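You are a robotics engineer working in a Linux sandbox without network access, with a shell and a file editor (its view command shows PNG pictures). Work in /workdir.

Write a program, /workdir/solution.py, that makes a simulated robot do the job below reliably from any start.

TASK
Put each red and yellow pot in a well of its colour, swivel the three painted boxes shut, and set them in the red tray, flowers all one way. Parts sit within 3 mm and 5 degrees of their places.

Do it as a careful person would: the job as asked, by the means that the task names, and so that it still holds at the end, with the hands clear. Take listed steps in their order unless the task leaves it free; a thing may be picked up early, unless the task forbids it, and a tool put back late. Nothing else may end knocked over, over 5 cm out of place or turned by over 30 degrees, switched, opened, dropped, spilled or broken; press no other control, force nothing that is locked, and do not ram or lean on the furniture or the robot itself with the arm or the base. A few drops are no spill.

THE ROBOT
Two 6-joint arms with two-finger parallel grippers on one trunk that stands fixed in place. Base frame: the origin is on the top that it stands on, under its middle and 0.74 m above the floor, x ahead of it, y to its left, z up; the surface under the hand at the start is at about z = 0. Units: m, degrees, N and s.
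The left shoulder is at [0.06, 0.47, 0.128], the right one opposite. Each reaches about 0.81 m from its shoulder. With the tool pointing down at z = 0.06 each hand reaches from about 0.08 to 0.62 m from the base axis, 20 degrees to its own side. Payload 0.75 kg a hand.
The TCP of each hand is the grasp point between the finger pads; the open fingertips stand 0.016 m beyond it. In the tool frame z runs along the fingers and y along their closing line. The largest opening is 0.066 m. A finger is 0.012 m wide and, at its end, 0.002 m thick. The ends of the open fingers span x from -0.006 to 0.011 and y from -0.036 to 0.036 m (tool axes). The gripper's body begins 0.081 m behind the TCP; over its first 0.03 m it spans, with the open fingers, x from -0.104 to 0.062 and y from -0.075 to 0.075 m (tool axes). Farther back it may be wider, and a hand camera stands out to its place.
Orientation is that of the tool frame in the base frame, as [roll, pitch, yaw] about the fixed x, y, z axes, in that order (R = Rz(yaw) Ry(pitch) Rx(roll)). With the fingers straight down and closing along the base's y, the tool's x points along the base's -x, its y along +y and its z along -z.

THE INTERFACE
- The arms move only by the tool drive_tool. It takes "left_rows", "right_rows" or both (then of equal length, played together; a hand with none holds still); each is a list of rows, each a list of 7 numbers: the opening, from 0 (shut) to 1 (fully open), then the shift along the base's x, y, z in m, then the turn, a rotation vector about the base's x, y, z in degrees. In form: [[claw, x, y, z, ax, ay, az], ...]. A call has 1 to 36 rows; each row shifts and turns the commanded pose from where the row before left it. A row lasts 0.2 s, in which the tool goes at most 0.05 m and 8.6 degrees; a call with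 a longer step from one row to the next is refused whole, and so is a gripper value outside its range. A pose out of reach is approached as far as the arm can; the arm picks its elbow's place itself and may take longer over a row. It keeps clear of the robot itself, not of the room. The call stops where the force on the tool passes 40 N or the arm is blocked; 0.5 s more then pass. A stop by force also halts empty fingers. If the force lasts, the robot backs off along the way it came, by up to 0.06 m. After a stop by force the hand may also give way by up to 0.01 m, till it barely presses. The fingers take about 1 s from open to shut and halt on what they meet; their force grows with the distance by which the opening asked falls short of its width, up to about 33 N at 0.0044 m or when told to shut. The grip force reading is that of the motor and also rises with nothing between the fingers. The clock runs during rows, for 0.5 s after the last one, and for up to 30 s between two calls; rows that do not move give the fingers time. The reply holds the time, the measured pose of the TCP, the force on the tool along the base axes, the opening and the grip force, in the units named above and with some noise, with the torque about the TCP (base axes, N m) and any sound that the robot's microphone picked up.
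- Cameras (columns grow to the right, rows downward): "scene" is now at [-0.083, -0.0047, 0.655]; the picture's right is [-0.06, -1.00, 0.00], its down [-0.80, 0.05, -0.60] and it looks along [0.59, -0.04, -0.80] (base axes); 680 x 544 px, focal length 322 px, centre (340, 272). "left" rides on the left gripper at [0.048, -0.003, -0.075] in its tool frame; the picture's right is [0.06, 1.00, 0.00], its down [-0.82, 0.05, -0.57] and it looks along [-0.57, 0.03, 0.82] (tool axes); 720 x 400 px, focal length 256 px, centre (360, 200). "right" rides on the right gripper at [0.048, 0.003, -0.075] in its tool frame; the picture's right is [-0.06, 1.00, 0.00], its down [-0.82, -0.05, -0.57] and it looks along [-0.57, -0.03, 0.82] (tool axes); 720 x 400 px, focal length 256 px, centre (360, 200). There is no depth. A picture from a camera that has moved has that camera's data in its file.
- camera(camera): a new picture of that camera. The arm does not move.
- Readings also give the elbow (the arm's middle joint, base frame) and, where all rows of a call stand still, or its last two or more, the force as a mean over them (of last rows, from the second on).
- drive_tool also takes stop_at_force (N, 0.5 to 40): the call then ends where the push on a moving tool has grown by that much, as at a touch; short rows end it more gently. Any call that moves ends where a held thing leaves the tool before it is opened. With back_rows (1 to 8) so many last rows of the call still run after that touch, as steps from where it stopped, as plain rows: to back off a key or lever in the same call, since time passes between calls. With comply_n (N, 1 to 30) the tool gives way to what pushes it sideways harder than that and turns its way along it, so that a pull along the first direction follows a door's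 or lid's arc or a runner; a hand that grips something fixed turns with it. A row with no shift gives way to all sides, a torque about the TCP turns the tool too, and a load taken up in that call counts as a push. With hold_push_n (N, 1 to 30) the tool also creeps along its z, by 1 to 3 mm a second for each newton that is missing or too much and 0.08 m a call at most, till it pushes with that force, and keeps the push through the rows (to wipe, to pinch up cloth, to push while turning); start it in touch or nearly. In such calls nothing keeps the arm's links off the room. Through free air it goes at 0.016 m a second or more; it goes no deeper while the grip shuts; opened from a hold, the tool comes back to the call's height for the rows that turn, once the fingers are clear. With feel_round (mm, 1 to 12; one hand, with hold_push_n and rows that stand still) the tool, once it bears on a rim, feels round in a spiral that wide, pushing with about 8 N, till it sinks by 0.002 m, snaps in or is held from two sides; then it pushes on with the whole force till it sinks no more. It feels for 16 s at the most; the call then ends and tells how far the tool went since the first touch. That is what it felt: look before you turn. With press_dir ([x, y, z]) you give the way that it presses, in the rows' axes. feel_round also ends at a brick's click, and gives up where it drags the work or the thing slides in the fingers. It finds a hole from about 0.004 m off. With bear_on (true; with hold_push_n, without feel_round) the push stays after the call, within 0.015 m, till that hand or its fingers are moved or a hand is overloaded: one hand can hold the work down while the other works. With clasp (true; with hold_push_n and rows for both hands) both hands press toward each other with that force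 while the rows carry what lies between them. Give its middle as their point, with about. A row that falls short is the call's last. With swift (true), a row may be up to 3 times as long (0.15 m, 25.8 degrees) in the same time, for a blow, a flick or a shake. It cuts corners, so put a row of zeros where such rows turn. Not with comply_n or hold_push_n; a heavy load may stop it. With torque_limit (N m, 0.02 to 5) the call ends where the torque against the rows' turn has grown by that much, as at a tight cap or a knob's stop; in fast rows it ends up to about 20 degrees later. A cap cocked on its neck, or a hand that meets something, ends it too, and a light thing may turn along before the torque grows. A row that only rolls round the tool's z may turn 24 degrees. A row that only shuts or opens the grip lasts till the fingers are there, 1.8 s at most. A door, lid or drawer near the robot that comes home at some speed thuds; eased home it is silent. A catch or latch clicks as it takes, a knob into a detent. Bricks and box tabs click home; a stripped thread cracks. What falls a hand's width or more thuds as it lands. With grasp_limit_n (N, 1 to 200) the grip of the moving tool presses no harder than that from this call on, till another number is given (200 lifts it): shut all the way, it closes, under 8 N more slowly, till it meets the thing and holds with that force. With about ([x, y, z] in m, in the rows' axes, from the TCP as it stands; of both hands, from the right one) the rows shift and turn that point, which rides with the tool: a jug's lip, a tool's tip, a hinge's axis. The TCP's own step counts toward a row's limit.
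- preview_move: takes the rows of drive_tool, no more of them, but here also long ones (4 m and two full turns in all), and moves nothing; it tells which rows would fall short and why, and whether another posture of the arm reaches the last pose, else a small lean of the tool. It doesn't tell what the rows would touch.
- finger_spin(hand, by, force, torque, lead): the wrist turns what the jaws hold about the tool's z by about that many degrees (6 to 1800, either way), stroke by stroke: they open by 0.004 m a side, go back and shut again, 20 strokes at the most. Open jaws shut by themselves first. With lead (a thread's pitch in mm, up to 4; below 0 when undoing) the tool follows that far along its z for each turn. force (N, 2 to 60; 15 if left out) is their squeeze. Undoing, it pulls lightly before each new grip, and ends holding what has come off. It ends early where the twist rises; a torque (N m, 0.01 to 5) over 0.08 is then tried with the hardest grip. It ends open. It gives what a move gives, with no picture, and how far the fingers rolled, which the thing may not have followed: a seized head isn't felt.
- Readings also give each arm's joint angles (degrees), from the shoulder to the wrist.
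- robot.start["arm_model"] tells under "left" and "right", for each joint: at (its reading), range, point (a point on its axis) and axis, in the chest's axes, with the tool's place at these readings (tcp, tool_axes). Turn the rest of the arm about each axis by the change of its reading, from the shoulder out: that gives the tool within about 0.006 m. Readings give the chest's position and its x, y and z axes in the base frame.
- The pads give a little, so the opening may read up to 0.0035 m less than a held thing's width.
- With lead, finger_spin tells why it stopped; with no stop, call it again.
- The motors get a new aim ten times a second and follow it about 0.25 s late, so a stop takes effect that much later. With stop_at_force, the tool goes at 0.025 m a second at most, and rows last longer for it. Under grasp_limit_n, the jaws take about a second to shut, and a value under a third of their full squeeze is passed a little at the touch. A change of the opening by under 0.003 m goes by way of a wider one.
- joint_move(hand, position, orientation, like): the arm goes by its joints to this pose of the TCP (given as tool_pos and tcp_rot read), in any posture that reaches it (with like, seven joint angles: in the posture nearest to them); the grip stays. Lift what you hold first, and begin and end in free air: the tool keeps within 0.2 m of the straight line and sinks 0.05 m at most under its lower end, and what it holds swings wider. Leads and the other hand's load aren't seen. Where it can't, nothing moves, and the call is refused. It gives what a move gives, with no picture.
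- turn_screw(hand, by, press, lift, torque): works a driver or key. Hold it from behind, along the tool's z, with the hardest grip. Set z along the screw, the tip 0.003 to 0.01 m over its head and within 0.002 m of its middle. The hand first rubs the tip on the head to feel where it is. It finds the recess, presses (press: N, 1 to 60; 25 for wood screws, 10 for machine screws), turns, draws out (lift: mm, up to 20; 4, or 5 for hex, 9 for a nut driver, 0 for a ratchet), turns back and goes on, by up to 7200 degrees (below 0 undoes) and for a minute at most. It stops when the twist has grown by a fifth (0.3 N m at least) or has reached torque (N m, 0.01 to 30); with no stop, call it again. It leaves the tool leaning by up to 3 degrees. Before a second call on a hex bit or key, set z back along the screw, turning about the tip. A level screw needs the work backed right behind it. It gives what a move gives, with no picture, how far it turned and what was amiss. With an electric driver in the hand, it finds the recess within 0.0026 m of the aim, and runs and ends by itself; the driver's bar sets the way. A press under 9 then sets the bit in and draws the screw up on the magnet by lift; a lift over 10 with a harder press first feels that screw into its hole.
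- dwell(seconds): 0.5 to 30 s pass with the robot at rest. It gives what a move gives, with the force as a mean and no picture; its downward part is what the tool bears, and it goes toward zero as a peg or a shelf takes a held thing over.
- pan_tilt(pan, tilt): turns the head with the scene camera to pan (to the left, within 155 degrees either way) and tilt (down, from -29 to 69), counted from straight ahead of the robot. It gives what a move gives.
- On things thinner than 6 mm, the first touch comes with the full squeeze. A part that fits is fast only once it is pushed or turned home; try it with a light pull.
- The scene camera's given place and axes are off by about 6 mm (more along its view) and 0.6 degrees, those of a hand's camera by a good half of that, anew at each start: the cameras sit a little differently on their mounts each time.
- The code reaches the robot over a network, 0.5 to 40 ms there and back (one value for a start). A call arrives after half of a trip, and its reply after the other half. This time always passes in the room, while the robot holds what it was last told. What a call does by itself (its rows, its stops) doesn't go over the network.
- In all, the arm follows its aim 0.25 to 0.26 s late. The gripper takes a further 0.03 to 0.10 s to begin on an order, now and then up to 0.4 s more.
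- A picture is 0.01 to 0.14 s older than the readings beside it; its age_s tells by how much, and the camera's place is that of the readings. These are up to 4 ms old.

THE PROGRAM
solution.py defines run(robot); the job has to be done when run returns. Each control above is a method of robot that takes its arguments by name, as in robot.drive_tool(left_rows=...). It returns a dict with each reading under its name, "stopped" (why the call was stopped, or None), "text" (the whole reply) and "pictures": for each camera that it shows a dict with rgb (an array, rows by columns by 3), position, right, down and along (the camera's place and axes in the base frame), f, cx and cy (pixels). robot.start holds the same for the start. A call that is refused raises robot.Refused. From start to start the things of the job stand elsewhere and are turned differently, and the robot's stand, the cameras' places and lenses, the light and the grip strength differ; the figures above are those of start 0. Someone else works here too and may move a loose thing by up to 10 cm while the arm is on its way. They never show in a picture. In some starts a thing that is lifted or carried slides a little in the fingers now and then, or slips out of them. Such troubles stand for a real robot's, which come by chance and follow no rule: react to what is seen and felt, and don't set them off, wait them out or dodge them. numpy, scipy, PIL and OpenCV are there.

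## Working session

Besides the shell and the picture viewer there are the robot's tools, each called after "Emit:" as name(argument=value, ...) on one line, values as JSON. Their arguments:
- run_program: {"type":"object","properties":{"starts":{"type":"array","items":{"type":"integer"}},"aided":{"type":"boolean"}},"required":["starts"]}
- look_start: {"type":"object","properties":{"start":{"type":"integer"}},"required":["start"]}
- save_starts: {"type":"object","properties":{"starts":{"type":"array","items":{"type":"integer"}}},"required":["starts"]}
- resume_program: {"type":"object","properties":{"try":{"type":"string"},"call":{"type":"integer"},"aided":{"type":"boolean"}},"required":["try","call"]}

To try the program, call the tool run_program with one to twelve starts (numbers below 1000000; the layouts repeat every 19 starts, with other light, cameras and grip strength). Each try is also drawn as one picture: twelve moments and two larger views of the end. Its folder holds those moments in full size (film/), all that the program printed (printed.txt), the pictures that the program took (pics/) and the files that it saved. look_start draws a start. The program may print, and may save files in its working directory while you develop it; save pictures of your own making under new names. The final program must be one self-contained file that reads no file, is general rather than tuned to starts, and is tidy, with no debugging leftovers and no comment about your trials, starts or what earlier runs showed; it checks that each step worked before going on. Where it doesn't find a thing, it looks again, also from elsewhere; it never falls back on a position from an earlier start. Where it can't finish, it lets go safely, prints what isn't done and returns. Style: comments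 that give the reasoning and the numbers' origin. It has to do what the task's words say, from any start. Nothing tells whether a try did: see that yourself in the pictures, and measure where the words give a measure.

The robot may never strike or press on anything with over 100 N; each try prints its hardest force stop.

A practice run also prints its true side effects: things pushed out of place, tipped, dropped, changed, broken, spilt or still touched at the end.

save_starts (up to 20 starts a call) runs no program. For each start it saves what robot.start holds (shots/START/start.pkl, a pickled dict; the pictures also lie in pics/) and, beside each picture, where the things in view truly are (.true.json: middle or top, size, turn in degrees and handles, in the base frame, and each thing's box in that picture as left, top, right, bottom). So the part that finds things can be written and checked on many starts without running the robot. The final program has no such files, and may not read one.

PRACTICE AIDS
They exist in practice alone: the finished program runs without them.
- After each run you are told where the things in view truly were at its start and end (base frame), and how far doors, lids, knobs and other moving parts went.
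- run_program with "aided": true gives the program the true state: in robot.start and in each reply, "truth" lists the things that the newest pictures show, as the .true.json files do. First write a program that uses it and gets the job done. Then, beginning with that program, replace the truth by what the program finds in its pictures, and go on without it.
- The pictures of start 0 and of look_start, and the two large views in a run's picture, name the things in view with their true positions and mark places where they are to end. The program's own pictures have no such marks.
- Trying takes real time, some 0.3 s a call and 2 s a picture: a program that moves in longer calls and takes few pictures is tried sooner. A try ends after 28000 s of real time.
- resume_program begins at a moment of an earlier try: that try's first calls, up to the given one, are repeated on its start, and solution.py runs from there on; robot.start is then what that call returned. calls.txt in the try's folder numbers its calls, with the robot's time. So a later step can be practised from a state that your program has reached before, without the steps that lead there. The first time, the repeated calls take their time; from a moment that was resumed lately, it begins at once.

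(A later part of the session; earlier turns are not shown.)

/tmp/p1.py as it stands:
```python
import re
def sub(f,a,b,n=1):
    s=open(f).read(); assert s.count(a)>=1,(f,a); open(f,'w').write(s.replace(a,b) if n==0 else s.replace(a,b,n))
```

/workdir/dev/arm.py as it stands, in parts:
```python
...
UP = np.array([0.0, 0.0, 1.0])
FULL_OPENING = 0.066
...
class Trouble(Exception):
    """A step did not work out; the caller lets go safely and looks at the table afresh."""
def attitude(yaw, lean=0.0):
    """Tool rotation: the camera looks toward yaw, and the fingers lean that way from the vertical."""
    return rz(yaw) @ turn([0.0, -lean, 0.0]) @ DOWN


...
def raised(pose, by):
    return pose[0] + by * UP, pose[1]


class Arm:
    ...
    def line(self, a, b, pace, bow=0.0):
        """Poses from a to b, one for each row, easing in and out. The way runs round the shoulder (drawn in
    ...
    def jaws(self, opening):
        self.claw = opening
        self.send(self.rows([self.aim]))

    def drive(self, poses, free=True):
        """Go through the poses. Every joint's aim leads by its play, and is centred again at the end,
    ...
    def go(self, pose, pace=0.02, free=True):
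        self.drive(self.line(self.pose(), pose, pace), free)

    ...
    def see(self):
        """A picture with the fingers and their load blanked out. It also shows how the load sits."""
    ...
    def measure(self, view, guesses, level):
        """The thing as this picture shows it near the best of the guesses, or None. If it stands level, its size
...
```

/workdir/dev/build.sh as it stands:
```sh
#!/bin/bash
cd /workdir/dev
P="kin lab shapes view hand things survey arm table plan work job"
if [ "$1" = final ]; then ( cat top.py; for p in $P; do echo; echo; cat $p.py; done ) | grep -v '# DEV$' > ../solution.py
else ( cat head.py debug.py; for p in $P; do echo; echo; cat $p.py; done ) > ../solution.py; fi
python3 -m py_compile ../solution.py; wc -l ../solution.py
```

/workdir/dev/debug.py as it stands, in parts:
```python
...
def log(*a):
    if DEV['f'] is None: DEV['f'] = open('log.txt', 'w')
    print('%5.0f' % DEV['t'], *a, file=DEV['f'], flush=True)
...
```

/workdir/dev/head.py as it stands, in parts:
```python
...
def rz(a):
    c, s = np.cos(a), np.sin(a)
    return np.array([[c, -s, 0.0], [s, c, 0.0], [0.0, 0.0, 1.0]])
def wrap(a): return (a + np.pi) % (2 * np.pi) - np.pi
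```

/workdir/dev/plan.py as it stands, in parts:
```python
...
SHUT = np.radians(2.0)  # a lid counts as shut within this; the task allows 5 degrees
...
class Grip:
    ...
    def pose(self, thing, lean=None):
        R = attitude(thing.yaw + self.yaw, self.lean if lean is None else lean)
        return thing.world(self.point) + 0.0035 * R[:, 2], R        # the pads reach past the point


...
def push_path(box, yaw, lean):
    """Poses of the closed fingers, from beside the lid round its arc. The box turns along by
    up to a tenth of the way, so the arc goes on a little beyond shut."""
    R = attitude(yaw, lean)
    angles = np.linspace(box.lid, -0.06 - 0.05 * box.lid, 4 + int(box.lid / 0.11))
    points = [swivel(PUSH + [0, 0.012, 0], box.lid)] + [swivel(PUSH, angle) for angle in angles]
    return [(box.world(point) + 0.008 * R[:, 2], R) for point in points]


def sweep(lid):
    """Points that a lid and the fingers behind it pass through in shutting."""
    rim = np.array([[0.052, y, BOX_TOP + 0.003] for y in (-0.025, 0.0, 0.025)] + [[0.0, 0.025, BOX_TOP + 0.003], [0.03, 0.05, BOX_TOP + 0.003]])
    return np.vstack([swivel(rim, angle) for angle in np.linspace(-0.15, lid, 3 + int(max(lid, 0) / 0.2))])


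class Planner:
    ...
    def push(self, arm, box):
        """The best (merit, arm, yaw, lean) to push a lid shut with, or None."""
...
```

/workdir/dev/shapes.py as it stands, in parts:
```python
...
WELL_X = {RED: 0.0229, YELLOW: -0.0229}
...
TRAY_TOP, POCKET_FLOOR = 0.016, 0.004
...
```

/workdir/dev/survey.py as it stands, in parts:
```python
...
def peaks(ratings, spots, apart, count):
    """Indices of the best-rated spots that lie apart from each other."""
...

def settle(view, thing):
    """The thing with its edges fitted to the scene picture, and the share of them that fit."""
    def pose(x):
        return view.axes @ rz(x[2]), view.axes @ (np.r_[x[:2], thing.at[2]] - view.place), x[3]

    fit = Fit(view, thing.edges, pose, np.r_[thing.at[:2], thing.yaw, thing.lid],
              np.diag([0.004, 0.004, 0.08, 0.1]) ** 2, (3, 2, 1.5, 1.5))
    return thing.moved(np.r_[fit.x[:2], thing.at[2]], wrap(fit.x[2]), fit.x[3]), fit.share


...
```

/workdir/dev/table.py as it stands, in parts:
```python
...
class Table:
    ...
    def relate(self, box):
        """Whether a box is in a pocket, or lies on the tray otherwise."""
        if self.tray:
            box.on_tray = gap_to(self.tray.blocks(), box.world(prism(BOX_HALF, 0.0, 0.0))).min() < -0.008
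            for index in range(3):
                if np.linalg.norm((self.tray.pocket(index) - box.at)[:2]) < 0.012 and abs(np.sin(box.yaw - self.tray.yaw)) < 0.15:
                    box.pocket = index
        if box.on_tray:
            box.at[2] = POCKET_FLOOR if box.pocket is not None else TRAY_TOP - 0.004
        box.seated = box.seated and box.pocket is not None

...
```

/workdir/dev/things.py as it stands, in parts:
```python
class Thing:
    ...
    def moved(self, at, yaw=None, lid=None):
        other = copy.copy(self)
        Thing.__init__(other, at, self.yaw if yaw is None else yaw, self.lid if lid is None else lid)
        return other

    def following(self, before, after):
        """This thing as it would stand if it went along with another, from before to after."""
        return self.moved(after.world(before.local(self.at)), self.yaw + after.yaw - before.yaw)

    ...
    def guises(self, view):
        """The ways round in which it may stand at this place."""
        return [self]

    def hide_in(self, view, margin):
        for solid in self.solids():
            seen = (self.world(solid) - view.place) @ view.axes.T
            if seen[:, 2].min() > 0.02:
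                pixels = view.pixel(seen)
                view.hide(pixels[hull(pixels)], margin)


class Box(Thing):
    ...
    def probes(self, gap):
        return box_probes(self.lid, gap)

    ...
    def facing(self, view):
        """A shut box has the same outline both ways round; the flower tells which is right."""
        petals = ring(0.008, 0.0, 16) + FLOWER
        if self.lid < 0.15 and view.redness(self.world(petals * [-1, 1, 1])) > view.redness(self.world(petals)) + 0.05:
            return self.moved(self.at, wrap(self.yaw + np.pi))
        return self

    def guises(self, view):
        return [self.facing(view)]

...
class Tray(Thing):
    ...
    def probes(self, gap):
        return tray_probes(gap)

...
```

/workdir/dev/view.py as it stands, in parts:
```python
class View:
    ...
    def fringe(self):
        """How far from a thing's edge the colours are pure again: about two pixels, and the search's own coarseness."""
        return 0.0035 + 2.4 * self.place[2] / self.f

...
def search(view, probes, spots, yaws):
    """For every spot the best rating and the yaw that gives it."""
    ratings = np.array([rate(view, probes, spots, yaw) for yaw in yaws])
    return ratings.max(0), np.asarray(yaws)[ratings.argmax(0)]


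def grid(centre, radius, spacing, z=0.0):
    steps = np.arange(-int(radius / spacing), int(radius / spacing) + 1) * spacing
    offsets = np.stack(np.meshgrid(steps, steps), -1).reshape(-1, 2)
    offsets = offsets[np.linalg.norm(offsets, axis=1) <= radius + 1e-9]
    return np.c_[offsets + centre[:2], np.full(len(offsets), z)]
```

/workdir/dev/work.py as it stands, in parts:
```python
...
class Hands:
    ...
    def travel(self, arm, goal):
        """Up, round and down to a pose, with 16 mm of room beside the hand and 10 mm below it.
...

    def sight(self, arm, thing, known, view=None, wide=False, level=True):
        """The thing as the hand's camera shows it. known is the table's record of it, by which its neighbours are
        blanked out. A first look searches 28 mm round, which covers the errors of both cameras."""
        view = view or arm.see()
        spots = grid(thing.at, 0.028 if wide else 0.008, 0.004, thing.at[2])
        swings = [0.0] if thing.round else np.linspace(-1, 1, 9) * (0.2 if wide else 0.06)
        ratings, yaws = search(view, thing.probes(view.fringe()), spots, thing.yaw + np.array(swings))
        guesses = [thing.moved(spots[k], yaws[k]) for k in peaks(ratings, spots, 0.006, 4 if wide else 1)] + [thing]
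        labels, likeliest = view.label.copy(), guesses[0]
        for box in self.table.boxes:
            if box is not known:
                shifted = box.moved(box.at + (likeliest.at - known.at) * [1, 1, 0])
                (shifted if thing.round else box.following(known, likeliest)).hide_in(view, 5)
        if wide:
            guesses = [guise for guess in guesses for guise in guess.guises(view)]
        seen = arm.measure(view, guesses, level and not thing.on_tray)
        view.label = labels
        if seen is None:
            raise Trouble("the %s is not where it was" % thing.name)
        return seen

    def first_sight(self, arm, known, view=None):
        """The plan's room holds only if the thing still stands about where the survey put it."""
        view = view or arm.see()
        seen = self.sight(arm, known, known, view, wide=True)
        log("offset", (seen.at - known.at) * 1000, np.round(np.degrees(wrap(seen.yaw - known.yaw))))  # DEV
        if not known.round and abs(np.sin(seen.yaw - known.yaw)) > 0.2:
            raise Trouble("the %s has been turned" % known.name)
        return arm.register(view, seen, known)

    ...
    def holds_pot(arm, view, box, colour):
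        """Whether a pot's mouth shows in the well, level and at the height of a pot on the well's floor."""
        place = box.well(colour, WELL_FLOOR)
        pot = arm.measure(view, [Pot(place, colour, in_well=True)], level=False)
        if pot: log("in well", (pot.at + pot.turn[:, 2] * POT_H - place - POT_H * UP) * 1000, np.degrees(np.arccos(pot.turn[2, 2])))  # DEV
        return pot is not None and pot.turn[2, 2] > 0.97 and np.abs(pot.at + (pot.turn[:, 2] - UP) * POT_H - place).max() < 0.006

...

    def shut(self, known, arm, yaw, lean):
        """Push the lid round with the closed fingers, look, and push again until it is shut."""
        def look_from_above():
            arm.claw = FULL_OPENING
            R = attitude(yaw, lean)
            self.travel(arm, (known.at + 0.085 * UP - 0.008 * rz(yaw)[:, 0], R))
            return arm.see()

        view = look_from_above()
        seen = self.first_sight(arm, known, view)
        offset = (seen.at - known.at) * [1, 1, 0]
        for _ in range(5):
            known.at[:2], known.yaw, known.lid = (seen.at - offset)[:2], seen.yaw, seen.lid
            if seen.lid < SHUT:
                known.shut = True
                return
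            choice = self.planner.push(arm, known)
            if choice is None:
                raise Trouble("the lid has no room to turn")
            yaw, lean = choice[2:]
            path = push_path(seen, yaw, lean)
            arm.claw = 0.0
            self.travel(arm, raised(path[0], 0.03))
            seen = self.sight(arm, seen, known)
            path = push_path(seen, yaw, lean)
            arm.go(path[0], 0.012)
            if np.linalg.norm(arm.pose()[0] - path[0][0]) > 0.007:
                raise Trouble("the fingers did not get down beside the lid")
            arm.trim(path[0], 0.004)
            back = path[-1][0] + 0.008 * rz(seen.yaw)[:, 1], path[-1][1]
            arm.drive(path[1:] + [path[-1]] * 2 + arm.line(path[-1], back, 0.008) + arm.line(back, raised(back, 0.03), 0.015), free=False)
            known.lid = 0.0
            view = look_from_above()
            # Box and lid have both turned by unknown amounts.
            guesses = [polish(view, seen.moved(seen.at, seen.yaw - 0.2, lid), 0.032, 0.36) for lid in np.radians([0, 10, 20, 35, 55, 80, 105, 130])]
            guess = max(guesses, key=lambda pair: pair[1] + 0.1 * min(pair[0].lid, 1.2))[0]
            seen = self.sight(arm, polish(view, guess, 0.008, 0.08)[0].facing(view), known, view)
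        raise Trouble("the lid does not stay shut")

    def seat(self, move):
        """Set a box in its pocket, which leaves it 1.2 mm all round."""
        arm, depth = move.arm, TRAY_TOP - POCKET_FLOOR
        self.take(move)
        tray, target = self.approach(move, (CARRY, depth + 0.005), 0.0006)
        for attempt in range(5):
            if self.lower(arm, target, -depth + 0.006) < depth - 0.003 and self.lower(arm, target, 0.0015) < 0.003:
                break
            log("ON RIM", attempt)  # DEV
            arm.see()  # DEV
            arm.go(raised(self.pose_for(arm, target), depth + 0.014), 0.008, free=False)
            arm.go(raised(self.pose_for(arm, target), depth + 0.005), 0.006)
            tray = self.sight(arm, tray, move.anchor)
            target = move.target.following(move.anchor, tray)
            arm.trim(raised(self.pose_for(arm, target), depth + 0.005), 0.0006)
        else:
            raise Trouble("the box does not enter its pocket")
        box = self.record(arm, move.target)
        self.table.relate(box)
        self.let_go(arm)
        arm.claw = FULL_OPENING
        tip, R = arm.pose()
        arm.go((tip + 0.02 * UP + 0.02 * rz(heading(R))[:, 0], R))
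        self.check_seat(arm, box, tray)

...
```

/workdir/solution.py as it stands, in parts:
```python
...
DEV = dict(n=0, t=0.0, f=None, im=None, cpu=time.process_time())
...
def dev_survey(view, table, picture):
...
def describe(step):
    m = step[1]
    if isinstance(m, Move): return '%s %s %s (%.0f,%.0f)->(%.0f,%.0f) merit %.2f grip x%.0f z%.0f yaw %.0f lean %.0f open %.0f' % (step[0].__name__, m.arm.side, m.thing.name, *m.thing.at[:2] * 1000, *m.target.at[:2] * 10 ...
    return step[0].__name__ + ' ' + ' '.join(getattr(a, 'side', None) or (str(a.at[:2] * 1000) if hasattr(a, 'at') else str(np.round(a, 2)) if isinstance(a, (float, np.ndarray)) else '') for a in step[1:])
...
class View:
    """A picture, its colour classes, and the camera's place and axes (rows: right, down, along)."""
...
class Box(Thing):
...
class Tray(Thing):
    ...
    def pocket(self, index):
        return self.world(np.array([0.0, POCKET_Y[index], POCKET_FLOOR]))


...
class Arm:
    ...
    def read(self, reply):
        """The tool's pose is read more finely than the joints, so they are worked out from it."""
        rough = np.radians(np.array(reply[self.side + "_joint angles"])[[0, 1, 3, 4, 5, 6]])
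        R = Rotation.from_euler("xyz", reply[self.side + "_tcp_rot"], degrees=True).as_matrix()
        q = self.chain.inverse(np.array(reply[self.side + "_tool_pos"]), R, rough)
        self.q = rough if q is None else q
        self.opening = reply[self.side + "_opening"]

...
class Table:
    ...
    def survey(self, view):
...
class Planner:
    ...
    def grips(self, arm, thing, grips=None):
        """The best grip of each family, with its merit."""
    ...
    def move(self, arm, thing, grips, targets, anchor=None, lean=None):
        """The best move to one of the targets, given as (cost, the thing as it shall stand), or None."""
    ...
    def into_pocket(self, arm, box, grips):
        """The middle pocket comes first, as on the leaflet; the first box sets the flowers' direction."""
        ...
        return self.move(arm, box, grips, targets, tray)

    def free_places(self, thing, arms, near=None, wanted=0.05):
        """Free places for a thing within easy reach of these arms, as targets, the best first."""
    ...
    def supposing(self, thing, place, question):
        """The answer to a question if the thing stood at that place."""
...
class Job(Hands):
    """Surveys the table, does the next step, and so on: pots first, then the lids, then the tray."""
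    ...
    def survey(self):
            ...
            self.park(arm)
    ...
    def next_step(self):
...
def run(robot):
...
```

```bash
cd /workdir/runs; grep -v "drive " 009_start2/log.txt | cut -c1-170 | tail -12; echo; grep -v "drive " 009_start7/log.txt | cut -c1-175 | awk '$1>270'
```

```text
  285 TROUBLE the box is not where it was
  285 travel left [260.1 470.  250. ] yaw -0 room 0.016 z [ 54.9  85.6 125.6 165.6 205.4 237. ]
  288 SURVEY #64 cpu 44 b(180,208,-92,l129RY|1.00 0.67) b(157,-275,6,l128RY|0.98 0.66) b(484,283,-134,l129RY|0.97 0.65) t(304,35,1|0.99 0.73)
  288 STEP shut [180.  207.8] left -1.14 0.0
  288 travel left [176.7 215.1  85. ] yaw -65 room 0.016 z [246.4 223.6 193.1 156.3 121.9  95.8]
  293   fit #65 box share 0.97 n 262 [179.6 207.8 -91.6 130.1   0.   -0.1   0.1   0.3   0.2   0.1]
  293 offset [-0.2  0.1 -0. ] 0.0
  293 travel left [181.7 349.   52. ] yaw -65 room 0.016 z [84.3 72.2 57.1]
  296   fit #66 box share 0.00 n 0 [179.9 211.8 -89.  130.1   0.    0.    0.    8.    8.    5.7]
  296 TROUBLE the box is not where it was
  296 travel left [260.1 470.  250. ] yaw -0 room 0.016 z [ 54.   79.1 112.7 152.7 192.2 224.9 250. ]
  299 SURVEY #67 cpu 47 b(180,208,-92,l129RY|1.00 0.69) b(157,-275,6,l128RY|0.98 0.66) b(484,283,-134,l129RY|0.98 0.64) t(304,35,1|0.99 0.72)

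  275 SURVEY #49 cpu 42 b(202,321,-117,l131RY|0.98 0.79) b(403,-190,-58,l129RY|0.96 0.69) b(430,307,113,l127RY|0.90 0.67) t(284,88,-12|1.00 0.83)
  275 STEP shut [ 403.1 -190.4] right 0.68 0.0
  275 travel right [ 396.9 -195.5   85. ] yaw 39 room 0.016 z [255.3 233.5 205.1 170.2 135.2 106.8  85. ]
  281   fit #50 box share 0.92 n 259 [ 405.  -189.6  -57.8  129.9    0.2   -0.1   -0.1    0.2    0.3    0.1]
  281 offset [ 1.9  0.9 -0.1] -0.0
  281 travel right [327.5 -71.5  51.9] yaw 39 room 0.016 z [82.5 71.  56.7]
  284   fit #51 box share 0.99 n 162 [ 403.4 -192.2  -57.9  129.9    0.2    0.4   -0.1    0.1    0.2    0.1]
  293 travel right [ 396.9 -195.5   85. ] yaw 39 room 0.016 z [47.8 85. ]
  294   fit #52 box share 0.96 n 110 [ 396.2 -199.2  -70.    -0.2    0.4    0.1    0.1    0.4    0.4    0.1]
  294 travel right [ 259.8 -470.   250. ] yaw -0 room 0.016 z [ 82.5 102.2 127.1 158.  190.5 218.8 240.6]
  298 SURVEY #53 cpu 47 b(202,321,-117,l131RY|0.98 0.79) b(429,307,113,l127RY|0.91 0.63) b(396,-200,-71,l0RYS|1.00 0.85) t(284,88,-12|1.00 0.82)
  298 STEP shut [201.6 320.7] left -0.81 0.0
  298 travel left [196.1 326.5  85. ] yaw -46 room 0.016 z [247.4 214.1 174.1 134.1  94.1]
  305   fit #54 box share 0.97 n 312 [ 200.7  321.2 -117.2  130.3    0.4    0.3    0.2    0.2    0.2    0.1]
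  305 offset [-0.7  0.2 -0.1] -0.0
  305 travel left [263.7 447.4  51.9] yaw -46 room 0.016 z [85.6 73.  57.2]
  307   fit #55 box share 0.87 n 79 [ 199.8  320.9 -117.2  130.2    0.3   -0.     0.2    0.2    0.4    0.2]
  316 travel left [196.1 326.5  85. ] yaw -46 room 0.016 z [51.3 85. ]
  318   fit #56 box share 0.44 n 59 [ 185.9  327.1 -143.1   11.6    0.1    0.     0.1    0.5    0.4    0.4]
  318 TROUBLE the box is not where it was
  318 travel left [259.8 470.  250. ] yaw -0 room 0.016 z [ 96.3 136.3 176.3 216.3 250. ]
  320 SURVEY #57 cpu 52 b(429,307,113,l127RY|0.90 0.66) b(190,325,-136,l5RY|1.00 0.97) b(397,-200,-71,l0RYS|1.00 0.85) t(284,88,-12|1.00 0.82)
  320 STEP shut [190.3 324.8] left -0.84 0.0
  320 travel left [185.  330.7  85. ] yaw -48 room 0.016 z [246.9 218.  179.2 139.2  99.2]
  328   fit #58 box share 0.93 n 102 [ 190.5  324.7 -136.8    5.2    0.1    0.2    0.1    0.4    0.4    0.2]
  328 offset [ 0.2 -0.2 -0.1] -0.0
  328 travel left [206.9 272.2  51.9] yaw -48 room 0.016 z [86.7 62.2]
  329   fit #59 box share 0.91 n 49 [ 189.9  324.8 -136.8    5.5   -0.     0.     0.     0.3    0.3    0.4]
  334 travel left [185.  330.7  85. ] yaw -48 room 0.016 z [53.1 85. ]
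  336   fit #60 box share 0.90 n 95 [ 187.5  326.5 -140.8   -0.1   -0.     0.    -0.1    0.5    0.4    0.1]
  336 travel left [259.8 470.  250. ] yaw -0 room 0.016 z [ 86.4 121.8 161.8 201.8 236.5]
  339 SURVEY #61 cpu 56 b(429,307,113,l127RY|0.90 0.64) b(187,327,-140,l0RYS|1.00 0.95) b(397,-200,-71,l0RYS|1.00 0.83) t(284,88,-12|1.00 0.82)
  339 STEP shut [429.4 306.7] left -1.2 0.0
  339 travel left [426.5 314.2  85. ] yaw -69 room 0.016 z [247.6 226.7 199.6 166.3 132.9 105.8  85. ]
  345   fit #62 box share 0.95 n 325 [432.9 308.4 108.7 130.1   0.2  -0.1  -0.1   0.3   0.2   0.1]
  345 offset [ 3.3  1.8 -0.2] -4.0
  345 travel left [478.3 174.5  51.8] yaw -69 room 0.016 z [83.7 71.8 56.8]
  348   fit #63 box share 0.93 n 41 [431.4 308.8 107.8 131.    0.4   0.    0.1   1.8   1.6   2.8]
  356 travel left [426.5 314.2  85. ] yaw -69 room 0.016 z [51.5 85. ]
  358   fit #64 box share 0.82 n 94 [437.5 317.8  89.7   2.6  -0.1   0.    0.1   0.4   0.4   0.2]
  358 travel left [391.5 345.   51.5] yaw -22 room 0.016 z [85.1 78.2 68.3 58.4 51.5]
  361   fit #65 box share 1.00 n 22 [436.5 317.2  92.1   0.5  -0.    0.    0.    1.    0.6   1.1]
  366 travel left [428.7 319.9  85. ] yaw -22 room 0.016 z [51.2 85. ]
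  367   fit #66 box share 0.99 n 104 [442.6 317.3  86.2   0.3   0.    0.1   0.    0.4   0.4   0.2]
  367 travel left [259.8 470.  250. ] yaw -0 room 0.016 z [ 84.2 121.1 161.1 201.1 236.3]
  370 SURVEY #67 cpu 60 b(187,327,-140,l0RYS|1.00 0.96) b(446,317,85,l0RYS|1.00 0.93) b(397,-200,-71,l0RYS|1.00 0.84) t(284,88,-12|1.00 0.82)
  370 STEP seat left box (446,317)->(284,88) merit 1.91 grip x14 z18 yaw 180 lean 0 open 63
  370 travel left [447.1 331.3  74. ] yaw -95 room 0.016 z [252.8 237.1 218.7 196.  170.1 143.4 118.9  98.4  81.6]
  378   fit #68 box share 0.93 n 106 [441.6 316.8  86.4   0.    0.7   0.1   0.    0.4   0.3   0.2]
  378 offset [-4.3 -0.6 -0.6] 2.0
  379   fit #69 box share 0.93 n 107 [444.1 317.4  86.3   0.1  -0.3   0.3   0.    0.3   0.1   0.3]
  381   fit #70 box share 0.89 n 94 [443.7 317.5  86.1   0.1   0.2   0.4  -0.1   0.2   0.1   0.2]
  383 gripped box 0.047 [0.3 0.6 1. ] [-13.7   0.   15. ]
  383 travel left [270.9  90.6  66.8] yaw -12 room 0.016 z [27.3 27.3 27.3 27.3 41.2 41.2 41.1 41.1 66.8]
  388   fit #71 hold box share 0.94 n 90 [ 0.5  0.1  1.  -0.1  4.4  0.  -0. ]
  388   fit #71 tray share 0.92 n 154 [284.4  87.4 -12.1   0.   -1.1   0.2   0.2   0.1   0.3   0. ]
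  388 offset [ 0.3 -0.7  1. ] -0.0
  390   fit #72 hold box share 0.92 n 88 [-0.   0.   0.  -0.1 -0.  -0.  -0. ]
  390   fit #72 tray share 0.91 n 131 [283.9  87.7 -12.1   0.    0.    0.2   0.1   0.1   0.1   0. ]
  396 lowered [ 0.3 -1.   9.9]
  396 ON RIM 0
  396   fit #73 hold box share 0.93 n 89 [ 0. -0.  0. -0. -0.  0. -0.]
  400   fit #74 hold box share 0.91 n 87 [-0.  0. -0.  0.  0. -0. -0.]
  400   fit #74 tray share 0.88 n 135 [284.   86.9 -12.3   0.   -0.    0.4   0.2   0.1   0.2   0. ]
  406 lowered [-0.8  1.5  7.3]
  407 lowered [-0.8  0.9  0.3]
  411   fit #75 tray share 0.95 n 121 [283.8  87.4 -12.1   0.   -0.1   0.2   0.1   0.4   0.2   0.1]
  411   fit #75 box share 0.95 n 72 [284.9  88.  167.9  -0.1   0.9   0.4   0.4   1.1   2.5   2.8]
  411 seat check [2.8 3.4 3.3 2.7] [1.5 0.6] [-180.    -0.1]
  411 travel left [259.8 470.  250. ] yaw -0 room 0.016 z [ 72.5  89.1 109.  133.5 161.3 189.  213.5 233.4 250. ]
  416 SURVEY #76 cpu 77 b(187,327,-140,l0RYS|1.00 0.97) b(397,-200,-71,l0RYS|1.00 0.84) b(291,91,169,l0RYST|0.81 0.71) t(284,88,-12|0.94 0.83)
  416 STEP seat left box (187,327)->(270,21) merit 1.33 grip x14 z18 yaw 180 lean 0 open 63
  416 travel left [176.  318.5  74. ] yaw 40 room 0.016 z [253.1 216.4 176.4 136.4  96.4]
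  434   fit #77 box share 0.84 n 97 [ 187.2  326.8 -141.     0.4    0.2   -0.1    0.1    0.4    0.4    0.3]
  434 offset [ 0.5 -0.7 -0.2] -1.0
  436   fit #78 box share 0.87 n 100 [ 187.1  326.7 -140.8    0.2   -0.1   -0.1    0.2    0.2    0.2    0.3]
  438   fit #79 box share 0.87 n 93 [ 187.3  326.2 -140.8    0.1   -0.2   -0.2    0.2    0.1    0.1    0.3]
  440 gripped box 0.0472 [ 0.6 -1.7  0.4] [-13.3  -0.   14.4]
  440 travel left [256.7  24.   66.2] yaw -12 room 0.016 z [26.5 26.5 26.5 40.5 41.5 61.5 61.5 61.5 66.2]
  444   fit #80 hold box share 0.88 n 84 [-0.4  0.1 -0.1 -0.  -0.3  0.4  0. ]
  444   fit #80 tray share 0.86 n 121 [282.9  87.8 -12.1   0.   -0.7  -0.1   0.1   0.1   0.3   0. ]
  444 offset [-0.9  0.   0.8] -0.0
  446   fit #81 hold box share 0.94 n 89 [-0.   0.1 -0.1  0.1  0.2  0.1  0.1]
  446   fit #81 tray share 0.87 n 118 [283.5  87.7 -12.    0.   -0.2  -0.    0.    0.1   0.2   0. ]
  452 lowered [ 0.6 -0.3  5.7]
  453 lowered [-0.2  0.   0.4]
  457   fit #82 tray share 0.88 n 85 [283.2  88.  -12.    0.   -0.2   0.   -0.    0.2   0.2   0.1]
  457   fit #82 box share 0.91 n 73 [271.6  20.5 169.1  -0.8   1.2   0.1   0.    0.9   0.8   0.3]
  457 seat check [2.7 2.9 2.8 2.7] [ 2.7 -0.4] [-178.9   -0.8]
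  457 travel left [259.8 470.  250. ] yaw -0 room 0.016 z [ 65.7  79.3  94.8 113.2 134.6 157.9 181.1 202.5 221.  236.4 250. ]
  462 SURVEY #83 cpu 93 b(397,-200,-71,l0RYS|1.00 0.87) b(277,23,168,l0RYST|0.84 0.92) b(291,90,168,l0RYST|0.81 0.71) t(284,87,-12|0.89 0.87)
```

```bash
cd /workdir/dev; cat > t_state.py <<'E'
# restores the table from a run's survey picture: t_state.py RUN n
import sys,json,os; os.chdir('/tmp'); exec(open('/workdir/solution.py').read())
class Rb: pass
def load(run,n):
    r=pickle.load(open(f'/workdir/runs/{run}/d/{int(n):03d}.pkl','rb')); pic=dict(r['pic'],rgb=cv2.imdecode(r['png'],1)); return r,pic
def restore(run,n):
    s=int(run.split('start')[1])%19
    rb=Rb(); rb.start=pickle.load(open(f'/workdir/shots/{s}/start.pkl','rb')); job=Job(rb); job.calibrated=set(job.arms); tb=job.table
    r,pic=load(run,n)
    for at,yaw,lid,filled,shut,seated in r['boxes']:
        b=Box(at,yaw,lid); b.filled,b.shut,b.seated=filled,shut,seated; tb.boxes.append(b)
    v=View(pic); tb.survey(v); os.makedirs('d',exist_ok=True); DEV['n']=0; dev_survey(v,tb,pic)
    return job
if __name__=='__main__':
    job=restore(*sys.argv[1:3]); t0=time.time(); step=job.next_step(); print(open('log.txt').read(), step and describe(step), time.time()-t0)
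E
cat > /tmp/t.py <<'E'
import sys; sys.argv=['']; __name__='x'; exec(open('/workdir/dev/t_state.py').read())
job=restore('009_start7',83); P=job.planner; tb=job.table; box=[b for b in tb.boxes if not b.seated][0]; L,R=job.arms
print([(b.pocket) for b in tb.boxes], tb.tray.pocket(2))
for g in P.grips(L,box): print('L',g[0])
for cost,pl in P.free_places(box,{L,R})[:40]:
    m=P.move(R,box,P.grips(R,box),[(cost,pl)])
    g=P.supposing(box,pl,lambda:P.grips(L,pl)); 
    print(round(cost,2),pl.at*1000,round(np.degrees(pl.yaw)),m and round(m.merit,2),len(g),P.supposing(box,pl,lambda:P.into_pocket(L,pl,g)) is not None)
E
python3 /tmp/t.py | head -50
```

```text
[None, 0, 1] [0.3 0.2 0. ]
0.47 [132.  32.   0.] 259 1.48 7 False
0.48 [132. -32.   0.] 274 1.46 6 False
0.48 [148. -64.   0.] -56 1.34 10 False
0.51 [148. -64.   0.] -26 1.34 7 False
0.53 [116. -64.   0.] 259 1.42 5 False
0.56 [132.   0.   0.] 274 1.38 7 False
0.56 [116. -64.   0.] 229 1.37 11 False
0.57 [132.  64.   0.] 259 1.37 7 False
0.58 [116.  32.   0.] -71 1.11 7 False
0.58 [132.  32.   0.] 79 1.34 7 False
0.59 [148. -64.   0.] 154 1.29 7 False
0.6 [180. -80.   0.] -26 1.29 7 False
0.61 [116. -32.   0.] 79 1.1 6 False
0.61 [116. -64.   0.] 49 1.29 11 False
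0.61 [148. -64.   0.] 124 1.24 10 False
0.64 [116. -64.   0.] 79 1.28 5 False
0.64 [116.  64.   0.] -71 1.29 7 False
0.66 [116. -32.   0.] 244 0.88 12 False
0.66 [132. -16.   0.] 109 1.24 6 False
0.67 [180. -80.   0.] 169 1.22 7 False
0.67 [132. -80.   0.] 4 1.19 14 False
0.68 [132.  64.   0.] 79 1.24 7 False
0.69 [132.   0.   0.] 79 1.23 7 False
0.7 [132. -80.   0.] 184 1.2 14 False
0.73 [116.  32.   0.] 109 0.93 7 False
0.75 [100.  80.   0.] -41 1.04 14 False
0.76 [132. -16.   0.] -56 1.15 12 False
0.79 [116.  64.   0.] 109 1.11 7 False
0.8 [164. -80.   0.] 4 1.08 11 False
0.82 [116.  48.   0.] -41 1.09 11 False
0.85 [180. -80.   0.] 139 1.03 7 False
0.85 [100.  80.   0.] 139 0.91 14 False
0.86 [148. -80.   0.] 229 1.07 9 False
0.87 [116. -80.   0.] -41 0.96 3 False
0.88 [132. -32.   0.] -26 0.96 8 False
0.89 [148. -80.   0.] 274 1.05 5 False
0.89 [132.   0.   0.] 244 1.0 14 False
0.9 [ 84. -80.   0.] 229 0.79 9 False
0.91 [148. -80.   0.] 49 0.99 9 False
0.93 [116. -32.   0.] 49 0.92 10 False
```

```bash
cd /workdir/dev; cat > /tmp/e.py <<'E'
exec(open('/tmp/p1.py').read())
sub('table.py','''        """Whether a box is in a pocket, or lies on the tray otherwise."""''','''        """Whether a box is in a pocket, which then places it better than the picture does, or lies on the tray otherwise."""''')
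sub('table.py','''                    box.pocket = index
        if box.on_tray:
            box.at[2] = POCKET_FLOOR if box.pocket is not None else TRAY_TOP - 0.004
''','''                    box.pocket, box.at = index, self.tray.pocket(index)
                    box.yaw = wrap(self.tray.yaw + np.pi * (np.cos(box.yaw - self.tray.yaw) < 0))
        if box.on_tray and box.pocket is None:
            box.at[2] = TRAY_TOP - 0.004
''')
sub('survey.py','''def settle(view, thing):''','''def likely(view, thing, radius, turn_range, count):
    """Several well-rated places and turns near those of the thing, as (rating, thing), the best first."""
    spots = grid(thing.at, radius, 0.004, thing.at[2])
    turns = [0.0] if thing.round else np.linspace(-turn_range, turn_range, 5 + 2 * int(turn_range / 0.1))
    ratings, yaws = search(view, thing.probes(view.fringe()), spots, thing.yaw + np.array(turns))
    return [(ratings[k], thing.moved(spots[k], yaws[k])) for k in peaks(ratings, spots, 0.006, count)]


def settle(view, thing):''')
s=open('work.py').read(); i=s.index('    def sight('); j=s.index('        log("offset"')
s=s[:i]+'''    def choose(self, arm, view, known, guesses):
        """The thing as the hand's camera shows it, near one of the guesses. known is the table's record of it,
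        by which the boxes round it are blanked out."""
        labels, first = view.label.copy(), guesses[0]
        for box in self.table.boxes:
            if box is not known:
                in_tray = box.pocket is not None and known is self.table.tray
                (box.following(known, first) if in_tray else box).hide_in(view, 5)
        seen = arm.measure(view, guesses, level=not first.on_tray)
        view.label = labels
        if seen is None:
            raise Trouble("the %s is not where it was" % known.name)
        return seen

    def sight(self, arm, thing, known, view=None):
        """Another look at a thing that this hand has just seen."""
        view = view or arm.see()
        return self.choose(arm, view, known, [thing] + [guess for _, guess in likely(view, thing, 0.008, 0.06, 1)])

    def first_sight(self, arm, known, view=None):
        """Searches 28 mm round, which covers the errors of both cameras. The plan's room holds only if the thing
        still stands about where the survey put it."""
        view = view or arm.see()
        guesses = [guess for _, guess in likely(view, known, 0.028, 0.2, 4)] + [known]
        seen = self.choose(arm, view, known, [guise for guess in guesses for guise in guess.guises(view)])
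'''+s[j:]
i=s.index('    def shut('); j=s.index('    def seat(')
s=s[:i]+'''    def shut(self, known, arm, yaw, lean):
        """Push the lid round with the closed fingers, look, and push again until it is shut."""
        def look_from_above():
            arm.claw = FULL_OPENING
            self.travel(arm, (known.at + 0.085 * UP - 0.008 * rz(yaw)[:, 0], attitude(yaw, lean)))
            return arm.see()

        view = look_from_above()
        seen = self.first_sight(arm, known, view)
        if known.lid > 1.9 and not all(self.holds_pot(arm, view, seen, colour) for colour in WELL_X) and not known.double_checked:
            known.checked, known.double_checked = False, True
            raise Trouble("a well is not seen to be filled")
        for _ in range(5):
            known.at[:2], known.yaw, known.lid = seen.at[:2], seen.yaw, seen.lid
            if seen.lid < SHUT:
                known.shut = True
                return
            choice = self.planner.push(arm, known)
            if choice is None:
                raise Trouble("the lid has no room to turn")
            yaw, lean = choice[2:]
            self.travel(arm, raised(push_path(seen, yaw, lean)[0], 0.04))
            seen = self.sight(arm, seen, known)
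            path = push_path(seen, yaw, lean)
            arm.jaws(0.0)
            arm.go(path[0], 0.012)
            if np.linalg.norm(arm.pose()[0] - path[0][0]) > 0.007:
                raise Trouble("the fingers did not get down beside the lid")
            back = path[-1][0] + 0.008 * rz(seen.yaw)[:, 1], path[-1][1]
            arm.drive(path[1:] + [path[-1]] * 2 + arm.line(path[-1], back, 0.008) + arm.line(back, raised(back, 0.03), 0.015), free=False)
            known.lid = 0.0
            view = look_from_above()
            # Box and lid have both turned by unknown amounts; an open lid is credited with its larger area.
            rated = [(rating + 0.1 * min(lid, 1.2), guess) for lid in np.radians([0, 8, 18, 35, 55, 80, 105, 130])
                     for rating, guess in likely(view, seen.moved(seen.at, seen.yaw - 0.2, lid), 0.032, 0.36, 3)]
            guesses = [guess.facing(view) for _, guess in sorted(rated, key=lambda pair: -pair[0])[:8]]
            seen = self.choose(arm, view, known, guesses)
        raise Trouble("the lid does not stay shut")

'''+s[j:]
s=s.replace('''        if known.lid > 1.9 and not all(self.holds_pot(arm, view, seen, colour) for colour in WELL_X) and not known.double_checked:
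            known.checked, known.double_checked = False, True
            raise Trouble("a well is not seen to be filled")
''','''        for colour in WELL_X if known.lid > 1.9 else (): log("  wells", self.holds_pot(arm, view, seen, colour))  # DEV
''')
open('work.py','w').write(s)
sub('plan.py','''The box turns along by
    up to a tenth of the way, so the arc goes on a little beyond shut."""''','''The box turns along by
    about a seventh of the way, so the arc goes on beyond shut."""''')
sub('plan.py','-0.06 - 0.05 * box.lid','-0.08 - 0.07 * box.lid')
sub('plan.py','np.linspace(-0.15, lid, 3 +','np.linspace(-0.3, lid, 3 +')
E
python3 /tmp/e.py && ./build.sh && python3 t_state.py 009_start7 83; (python3 t_plan.py 0 1 2 3 4 5 6 7 8 9 > /tmp/a.txt 2>&1 &) ; python3 t_plan.py 10 11 12 13 14 15 16 17 18 > /tmp/b.txt 2>&1; sleep 15; cat /tmp/a.txt /tmp/b.txt
```

```text
1892 ../solution.py
    0 SURVEY #1 cpu 12 b(397,-200,-71,l0RYS|1.00 0.87) b(270,21,168,l0RYST|0.84 0.92) b(284,87,168,l0RYST|0.81 0.71) t(284,87,-12|0.89 0.87)
 carry_aside right box (397,-200)->(132,32) merit 1.48 grip x14 z18 yaw 180 lean 0 open 63 2.9764153957366943
0 6 fff!ff!f!sssTT!BT 0.8741869329889145 7s
1 6 fffff!f!ssBsTTBT 1.0375310419189427 7s
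2 6 fffff!f!sssTTT 1.0172236178176264 3s
3 6 fff!f!f!STUCK 1.4183848346178558 2s
4 6 Bffffff!sssTTBT 1.021058146077279 7s
5 6 ffff!f!pfsssTTBT! 0.13511558435256832 5s
6 6 fff!f!f!p!fsssTTT 0.5450904478671998 3s
7 6 ffff!f!f!sssTTT 0.9607972066515682 2s
8 6 Bfffff!fsssTTBT 1.023153976243604 6s
9 6 B!ffff!f!f!sssTTT! 0.8214526920452141 4s
10 6 ffff!f!f!sBssTTT 0.9938765841393202 3s
11 6 fffff!pfssBsTTT! 0.7739414447426209 4s
12 6 f!f!ff!f!f!ssB!sTTT 0.9509942687910699 2s
13 6 ffff!f!p!fssBsT!TT 0.9968433677983277 3s
14 6 fffffpfsssTTT! 0.6227719196297081 3s
15 6 fffff!fssBsTTT! 0.46716813317471956 3s
16 6 ffffff!sBsBsTTT 0.9050158182157619 4s
17 6 ffff!f!f!ssBsTTT 0.9889305570315772 3s
18 6 fff!f!f!pfsssTTT 1.0312075573422095 3s
```

Emit:
run_program(starts=[2,0,4,5], aided=true)

```text
start 2: the program ran to its end; ended at 474 s after 283 calls; force stops 0; side effects: none; picture: runs/010_start2/film.png
truly, at the start (base frame, m): red gift tray middle [0.307, 0.034, 0.008], turned -90.0 degrees; painted pine box middle [0.179, 0.211, 0.013], turned -92.0 degrees; yellow pot middle [0.227, -0.363, 0.009], turned -24.0 degrees; red pot middle [0.313, -0.132, 0.009], turned -106.0 degrees; painted pine box middle [0.489, 0.29, 0.013], turned -135.0 degrees; yellow pot middle [0.185, -0.02, 0.009], turned 177.0 degrees; red pot middle [0.413, -0.021, 0.009], turned 57.0 degrees; painted pine box middle [0.158, -0.284, 0.013], turned 6.0 degrees; yellow pot middle [0.089, -0.089, 0.009], turned 69.0 degrees; red pot middle [0.374, -0.315, 0.009], turned 28.0 degrees; gift set leaflet middle [0.559, -0.012, 0.133], turned -89.0 degrees; painted swivel lid middle [0.185, 0.3, 0.03], turned to 130.0 degrees (shut 0.0, open 135.0); brass top nut middle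 [0.248, -0.43, 0.023], turned -90.0 degrees; painted swivel lid middle [0.069, -0.29, 0.03], turned to 130.0 degrees (shut 0.0, open 135.0); painted swivel lid middle [0.553, 0.35, 0.03], turned to 130.0 degrees (shut 0.0, open 135.0); short lamp arm middle [0.338, -0.515, 0.012], turned -88.0 degrees
truly, at the end (base frame, m): red gift tray middle [0.306, 0.035, 0.008], turned -89.0 degrees; painted pine box middle [0.307, 0.034, 0.017], turned 1.0 degrees; painted pine box middle [0.305, 0.104, 0.017], turned 1.0 degrees; painted pine box middle [0.308, -0.032, 0.017], turned 1.0 degrees; green bead middle [0.243, -0.505, 0.028], turned -90.0 degrees; brass top nut middle [0.248, -0.43, 0.023], turned -90.0 degrees; short lamp arm middle [0.338, -0.515, 0.012], turned -88.0 degrees; red bead middle [0.243, -0.585, 0.02], turned -90.0 degrees; long lamp arm middle [0.413, -0.525, 0.012], turned -88.0 degrees; marble lamp base middle [0.288, -0.75, 0.084], turned -90.0 degrees; painted swivel lid middle [0.305, 0.104, 0.034], turned to 0.1 degrees (shut 0.0, open 135.0)
truly, parts that move: painted swivel lid turns from 0 (shut) to 135 (open) degrees: 130 at the start, 130 to 130 on the way, 130 at the end; painted swivel lid turns from 0 (shut) to 135 (open) degrees: 130 at the start, 130 to 130 on the way, 130 at the end; painted swivel lid turns from 0 (shut) to 135 (open) degrees: 130 at the start, 130 to 130 on the way, 130 at the end; painted swivel lid turns from 0 (shut) to 135 (open) degrees: 130 at the start, -0 to 130 on the way, 0.1 at the end; painted swivel lid turns from 0 (shut) to 135 (open) degrees: 130 at the start, 130 to 130 on the way, 130 at the end; painted swivel lid turns from 0 (shut) to 135 (open) degrees: -0 at the start, -0 to -0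 on the way, 0 at the end; painted swivel lid turns from 0 (shut) to 135 (open) degrees: -0 at the start, -0 to -0 on the way, -0 at the end; painted swivel lid turns from 0 (shut) to 135 (open) degrees: 130.1 at the start, 130.1 to 130.1 on the way, 130.1 at the end
the red pot is not where it was
Done.

start 0: the program ran to its end; ended at 455 s after 262 calls; force stops 0; side effects: none; picture: runs/010_start0/film.png
truly, at the start (base frame, m): red gift tray middle [0.321, -0.085, 0.008], turned -119.0 degrees; painted pine box middle [0.268, 0.161, 0.013], turned -129.0 degrees; yellow pot middle [0.116, 0.043, 0.009], turned 46.0 degrees; red pot middle [0.509, -0.279, 0.009], turned -60.0 degrees; painted pine box middle [0.476, 0.279, 0.013], turned -54.0 degrees; yellow pot middle [0.136, -0.166, 0.009], turned 91.0 degrees; red pot middle [0.478, -0.083, 0.009], turned 12.0 degrees; painted pine box middle [0.424, -0.309, 0.013], turned -97.0 degrees; yellow pot middle [0.199, -0.25, 0.009], turned 160.0 degrees; red pot middle [0.342, -0.298, 0.009], turned -63.0 degrees; painted swivel lid middle [0.326, 0.228, 0.03], turned to 130.0 degrees (shut 0.0, open 135.0); painted swivel lid middle [0.436, -0.222, 0.03], turned to 130.0 degrees (shut 0.0, open 135.0); gift set leaflet middle [0.621, -0.007, 0.133], turned -89.0 degrees; painted swivel lid middle [0.426, 0.352, 0.03], turned to 130.0 degrees (shut 0.0, open 135.0); brass top nut middle [0.298, -0.43, 0.023], turned -90.0 degrees; green bead middle [0.293, -0.505, 0.028], turned -90.0 degrees
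truly, at the end (base frame, m): red gift tray middle [0.322, -0.084, 0.008], turned -118.0 degrees; painted pine box middle [0.354, -0.026, 0.017], turned 152.0 degrees; painted pine box middle [0.289, -0.144, 0.017], turned 152.0 degrees; painted pine box middle [0.322, -0.084, 0.017], turned 152.0 degrees; green bead middle [0.293, -0.505, 0.028], turned -90.0 degrees; brass top nut middle [0.298, -0.43, 0.023], turned -90.0 degrees; red bead middle [0.293, -0.585, 0.02], turned -90.0 degrees; short lamp arm middle [0.388, -0.515, 0.012], turned -88.0 degrees; long lamp arm middle [0.463, -0.525, 0.012], turned -88.0 degrees; marble lamp base middle [0.338, -0.75, 0.084], turned -90.0 degrees; painted swivel lid middle [0.289, -0.144, 0.034], turned to 0.0 degrees (shut 0.0, open 135.0)
truly, parts that move: painted swivel lid turns from 0 (shut) to 135 (open) degrees: 130 at the start, 130 to 130 on the way, 130 at the end; painted swivel lid turns from 0 (shut) to 135 (open) degrees: 130 at the start, 130 to 130 on the way, 130 at the end; painted swivel lid turns from 0 (shut) to 135 (open) degrees: 130 at the start, 130 to 130 on the way, 130 at the end; painted swivel lid turns from 0 (shut) to 135 (open) degrees: 130 at the start, -0 to 130 on the way, 0 at the end; painted swivel lid turns from 0 (shut) to 135 (open) degrees: 130 at the start, 130 to 130 on the way, 130 at the end; painted swivel lid turns from 0 (shut) to 135 (open) degrees: 1.7 at the start, 0.6 to 1.7 on the way, 0.6 at the end; painted swivel lid turns from 0 (shut) to 135 (open) degrees: -0 at the start, -0 to -0 on the way, -0 at the end; painted swivel lid turns from 0 (shut) to 135 (open) degrees: -0 at the start, -0 to -0 on the way, -0 at the end
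Not done: 3 box(es) not in the tray

start 4: the program ran to its end; ended at 207 s after 130 calls; force stops 0; side effects: none; picture: runs/010_start4/film.png
truly, at the start (base frame, m): red gift tray middle [0.378, 0.123, 0.008], turned 180.0 degrees; painted pine box middle [0.215, -0.001, 0.013], turned 175.0 degrees; yellow pot middle [0.08, -0.091, 0.009], turned -46.0 degrees; red pot middle [0.216, 0.09, 0.009], turned 61.0 degrees; painted pine box middle [0.434, 0.344, 0.013], turned -34.0 degrees; yellow pot middle [0.311, 0.003, 0.009], turned 142.0 degrees; red pot middle [0.458, -0.277, 0.009], turned 110.0 degrees; painted pine box middle [0.423, -0.172, 0.013], turned -8.0 degrees; yellow pot middle [0.19, -0.272, 0.009], turned 161.0 degrees; red pot middle [0.446, 0.011, 0.009], turned -36.0 degrees; painted swivel lid middle [0.336, -0.157, 0.03], turned to 130.0 degrees (shut 0.0, open 135.0); painted swivel lid middle [0.303, -0.011, 0.03], turned to 130.0 degrees (shut 0.0, open 135.0); painted swivel lid middle [0.362, 0.396, 0.03], turned to 130.0 degrees (shut 0.0, open 135.0); gift set leaflet middle [0.635, 0.07, 0.133], turned -90.0 degrees; brass top nut middle [0.298, -0.38, 0.023], turned -90.0 degrees; green bead middle [0.293, -0.455, 0.028], turned -90.0 degrees
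truly, at the end (base frame, m): red gift tray middle [0.378, 0.123, 0.008], turned 180.0 degrees; painted pine box middle [0.215, 0.0, 0.013], turned 175.0 degrees; yellow pot middle [0.237, -0.002, 0.011], turned -98.0 degrees; red pot middle [0.454, 0.331, 0.011], turned 87.0 degrees; painted pine box middle [0.434, 0.344, 0.013], turned -34.0 degrees; red pot middle [0.446, -0.173, 0.011], turned 70.0 degrees; painted pine box middle [0.423, -0.172, 0.013], turned -8.0 degrees; yellow pot middle [0.4, -0.168, 0.011], turned 109.0 degrees; red pot middle [0.191, 0.001, 0.011], turned 31.0 degrees; green bead middle [0.293, -0.455, 0.028], turned -90.0 degrees; red bead middle [0.293, -0.535, 0.02], turned -90.0 degrees; brass top nut middle [0.298, -0.38, 0.023], turned -90.0 degrees; painted swivel lid middle [0.362, 0.396, 0.03], turned to 130.0 degrees (shut 0.0, open 135.0); short lamp arm middle [0.388, -0.465, 0.012], turned -88.0 degrees; long lamp arm middle [0.463, -0.475, 0.012], turned -88.0 degrees; marble lamp base middle [0.338, -0.7, 0.084], turned -90.0 degrees
truly, parts that move: painted swivel lid turns from 0 (shut) to 135 (open) degrees: 130 at the start, 130 to 130 on the way, 130 at the end; painted swivel lid turns from 0 (shut) to 135 (open) degrees: 130 at the start, 130 to 130 on the way, 130 at the end; painted swivel lid turns from 0 (shut) to 135 (open) degrees: 130 at the start, 130 to 130 on the way, 130 at the end; painted swivel lid turns from 0 (shut) to 135 (open) degrees: 130 at the start, 130 to 130 on the way, 130 at the end
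Not done: 1 yellow pot(s) not in a well; 3 lid(s) not shut; 3 box(es) not in the tray

start 5: the program ran to its end; ended at 537 s after 320 calls; force stops 0; side effects: none; picture: runs/010_start5/film.png
truly, at the start (base frame, m): red gift tray middle [0.25, 0.123, 0.008], turned -164.0 degrees; painted pine box middle [0.236, 0.307, 0.013], turned 10.0 degrees; yellow pot middle [0.275, -0.005, 0.009], turned 83.0 degrees; red pot middle [0.113, -0.184, 0.009], turned 52.0 degrees; painted pine box middle [0.43, 0.116, 0.013], turned 78.0 degrees; yellow pot middle [0.498, -0.356, 0.009], turned 94.0 degrees; red pot middle [0.242, -0.255, 0.009], turned 176.0 degrees; painted pine box middle [0.351, -0.137, 0.013], turned -127.0 degrees; yellow pot middle [0.264, -0.122, 0.009], turned -94.0 degrees; red pot middle [0.382, -0.259, 0.009], turned 65.0 degrees; painted swivel lid middle [0.409, 0.03, 0.03], turned to 130.0 degrees (shut 0.0, open 135.0); painted swivel lid middle [0.406, -0.068, 0.03], turned to 130.0 degrees (shut 0.0, open 135.0); gift set leaflet middle [0.606, 0.049, 0.133], turned -87.0 degrees; painted swivel lid middle [0.149, 0.294, 0.03], turned to 130.0 degrees (shut 0.0, open 135.0); brass top nut middle [0.298, -0.43, 0.023], turned -90.0 degrees; green bead middle [0.293, -0.505, 0.028], turned -90.0 degrees
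truly, at the end (base frame, m): red gift tray middle [0.25, 0.123, 0.008], turned -164.0 degrees; painted pine box middle [0.251, 0.124, 0.017], turned -74.0 degrees; painted pine box middle [0.185, 0.105, 0.017], turned -74.0 degrees; painted pine box middle [0.315, 0.143, 0.017], turned -74.0 degrees; green bead middle [0.293, -0.505, 0.028], turned -90.0 degrees; brass top nut middle [0.298, -0.43, 0.023], turned -90.0 degrees; red bead middle [0.293, -0.585, 0.02], turned -90.0 degrees; short lamp arm middle [0.388, -0.515, 0.012], turned -88.0 degrees; long lamp arm middle [0.463, -0.525, 0.012], turned -88.0 degrees; marble lamp base middle [0.338, -0.75, 0.084], turned -90.0 degrees; painted swivel lid middle [0.315, 0.143, 0.034], turned to 0.0 degrees (shut 0.0, open 135.0); painted swivel lid middle [0.251, 0.124, 0.034], turned to 0.0 degrees (shut 0.0, open 135.0); painted swivel lid middle [0.185, 0.105, 0.034], turned to 0.0 degrees (shut 0.0, open 135.0)
truly, parts that move: painted swivel lid turns from 0 (shut) to 135 (open) degrees: 130 at the start, 130 to 130 on the way, 130 at the end; painted swivel lid turns from 0 (shut) to 135 (open) degrees: 130 at the start, 130 to 130 on the way, 130 at the end; painted swivel lid turns from 0 (shut) to 135 (open) degrees: 130 at the start, 130 to 130 on the way, 130 at the end; painted swivel lid turns from 0 (shut) to 135 (open) degrees: 130 at the start, 130 to 130 on the way, 130 at the end; painted swivel lid turns from 0 (shut) to 135 (open) degrees: 130 at the start, 130 to 130 on the way, 130 at the end; painted swivel lid turns from 0 (shut) to 135 (open) degrees: -0 at the start, -0 to 0.1 on the way, 0.1 at the end; painted swivel lid turns from 0 (shut) to 135 (open) degrees: -0 at the start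, -0 to -0 on the way, -0 at the end; painted swivel lid turns from 0 (shut) to 135 (open) degrees: -0 at the start, -0 to -0 on the way, -0 at the end
Not done: 1 lid(s) not shut; 2 box(es) not in the tray
```

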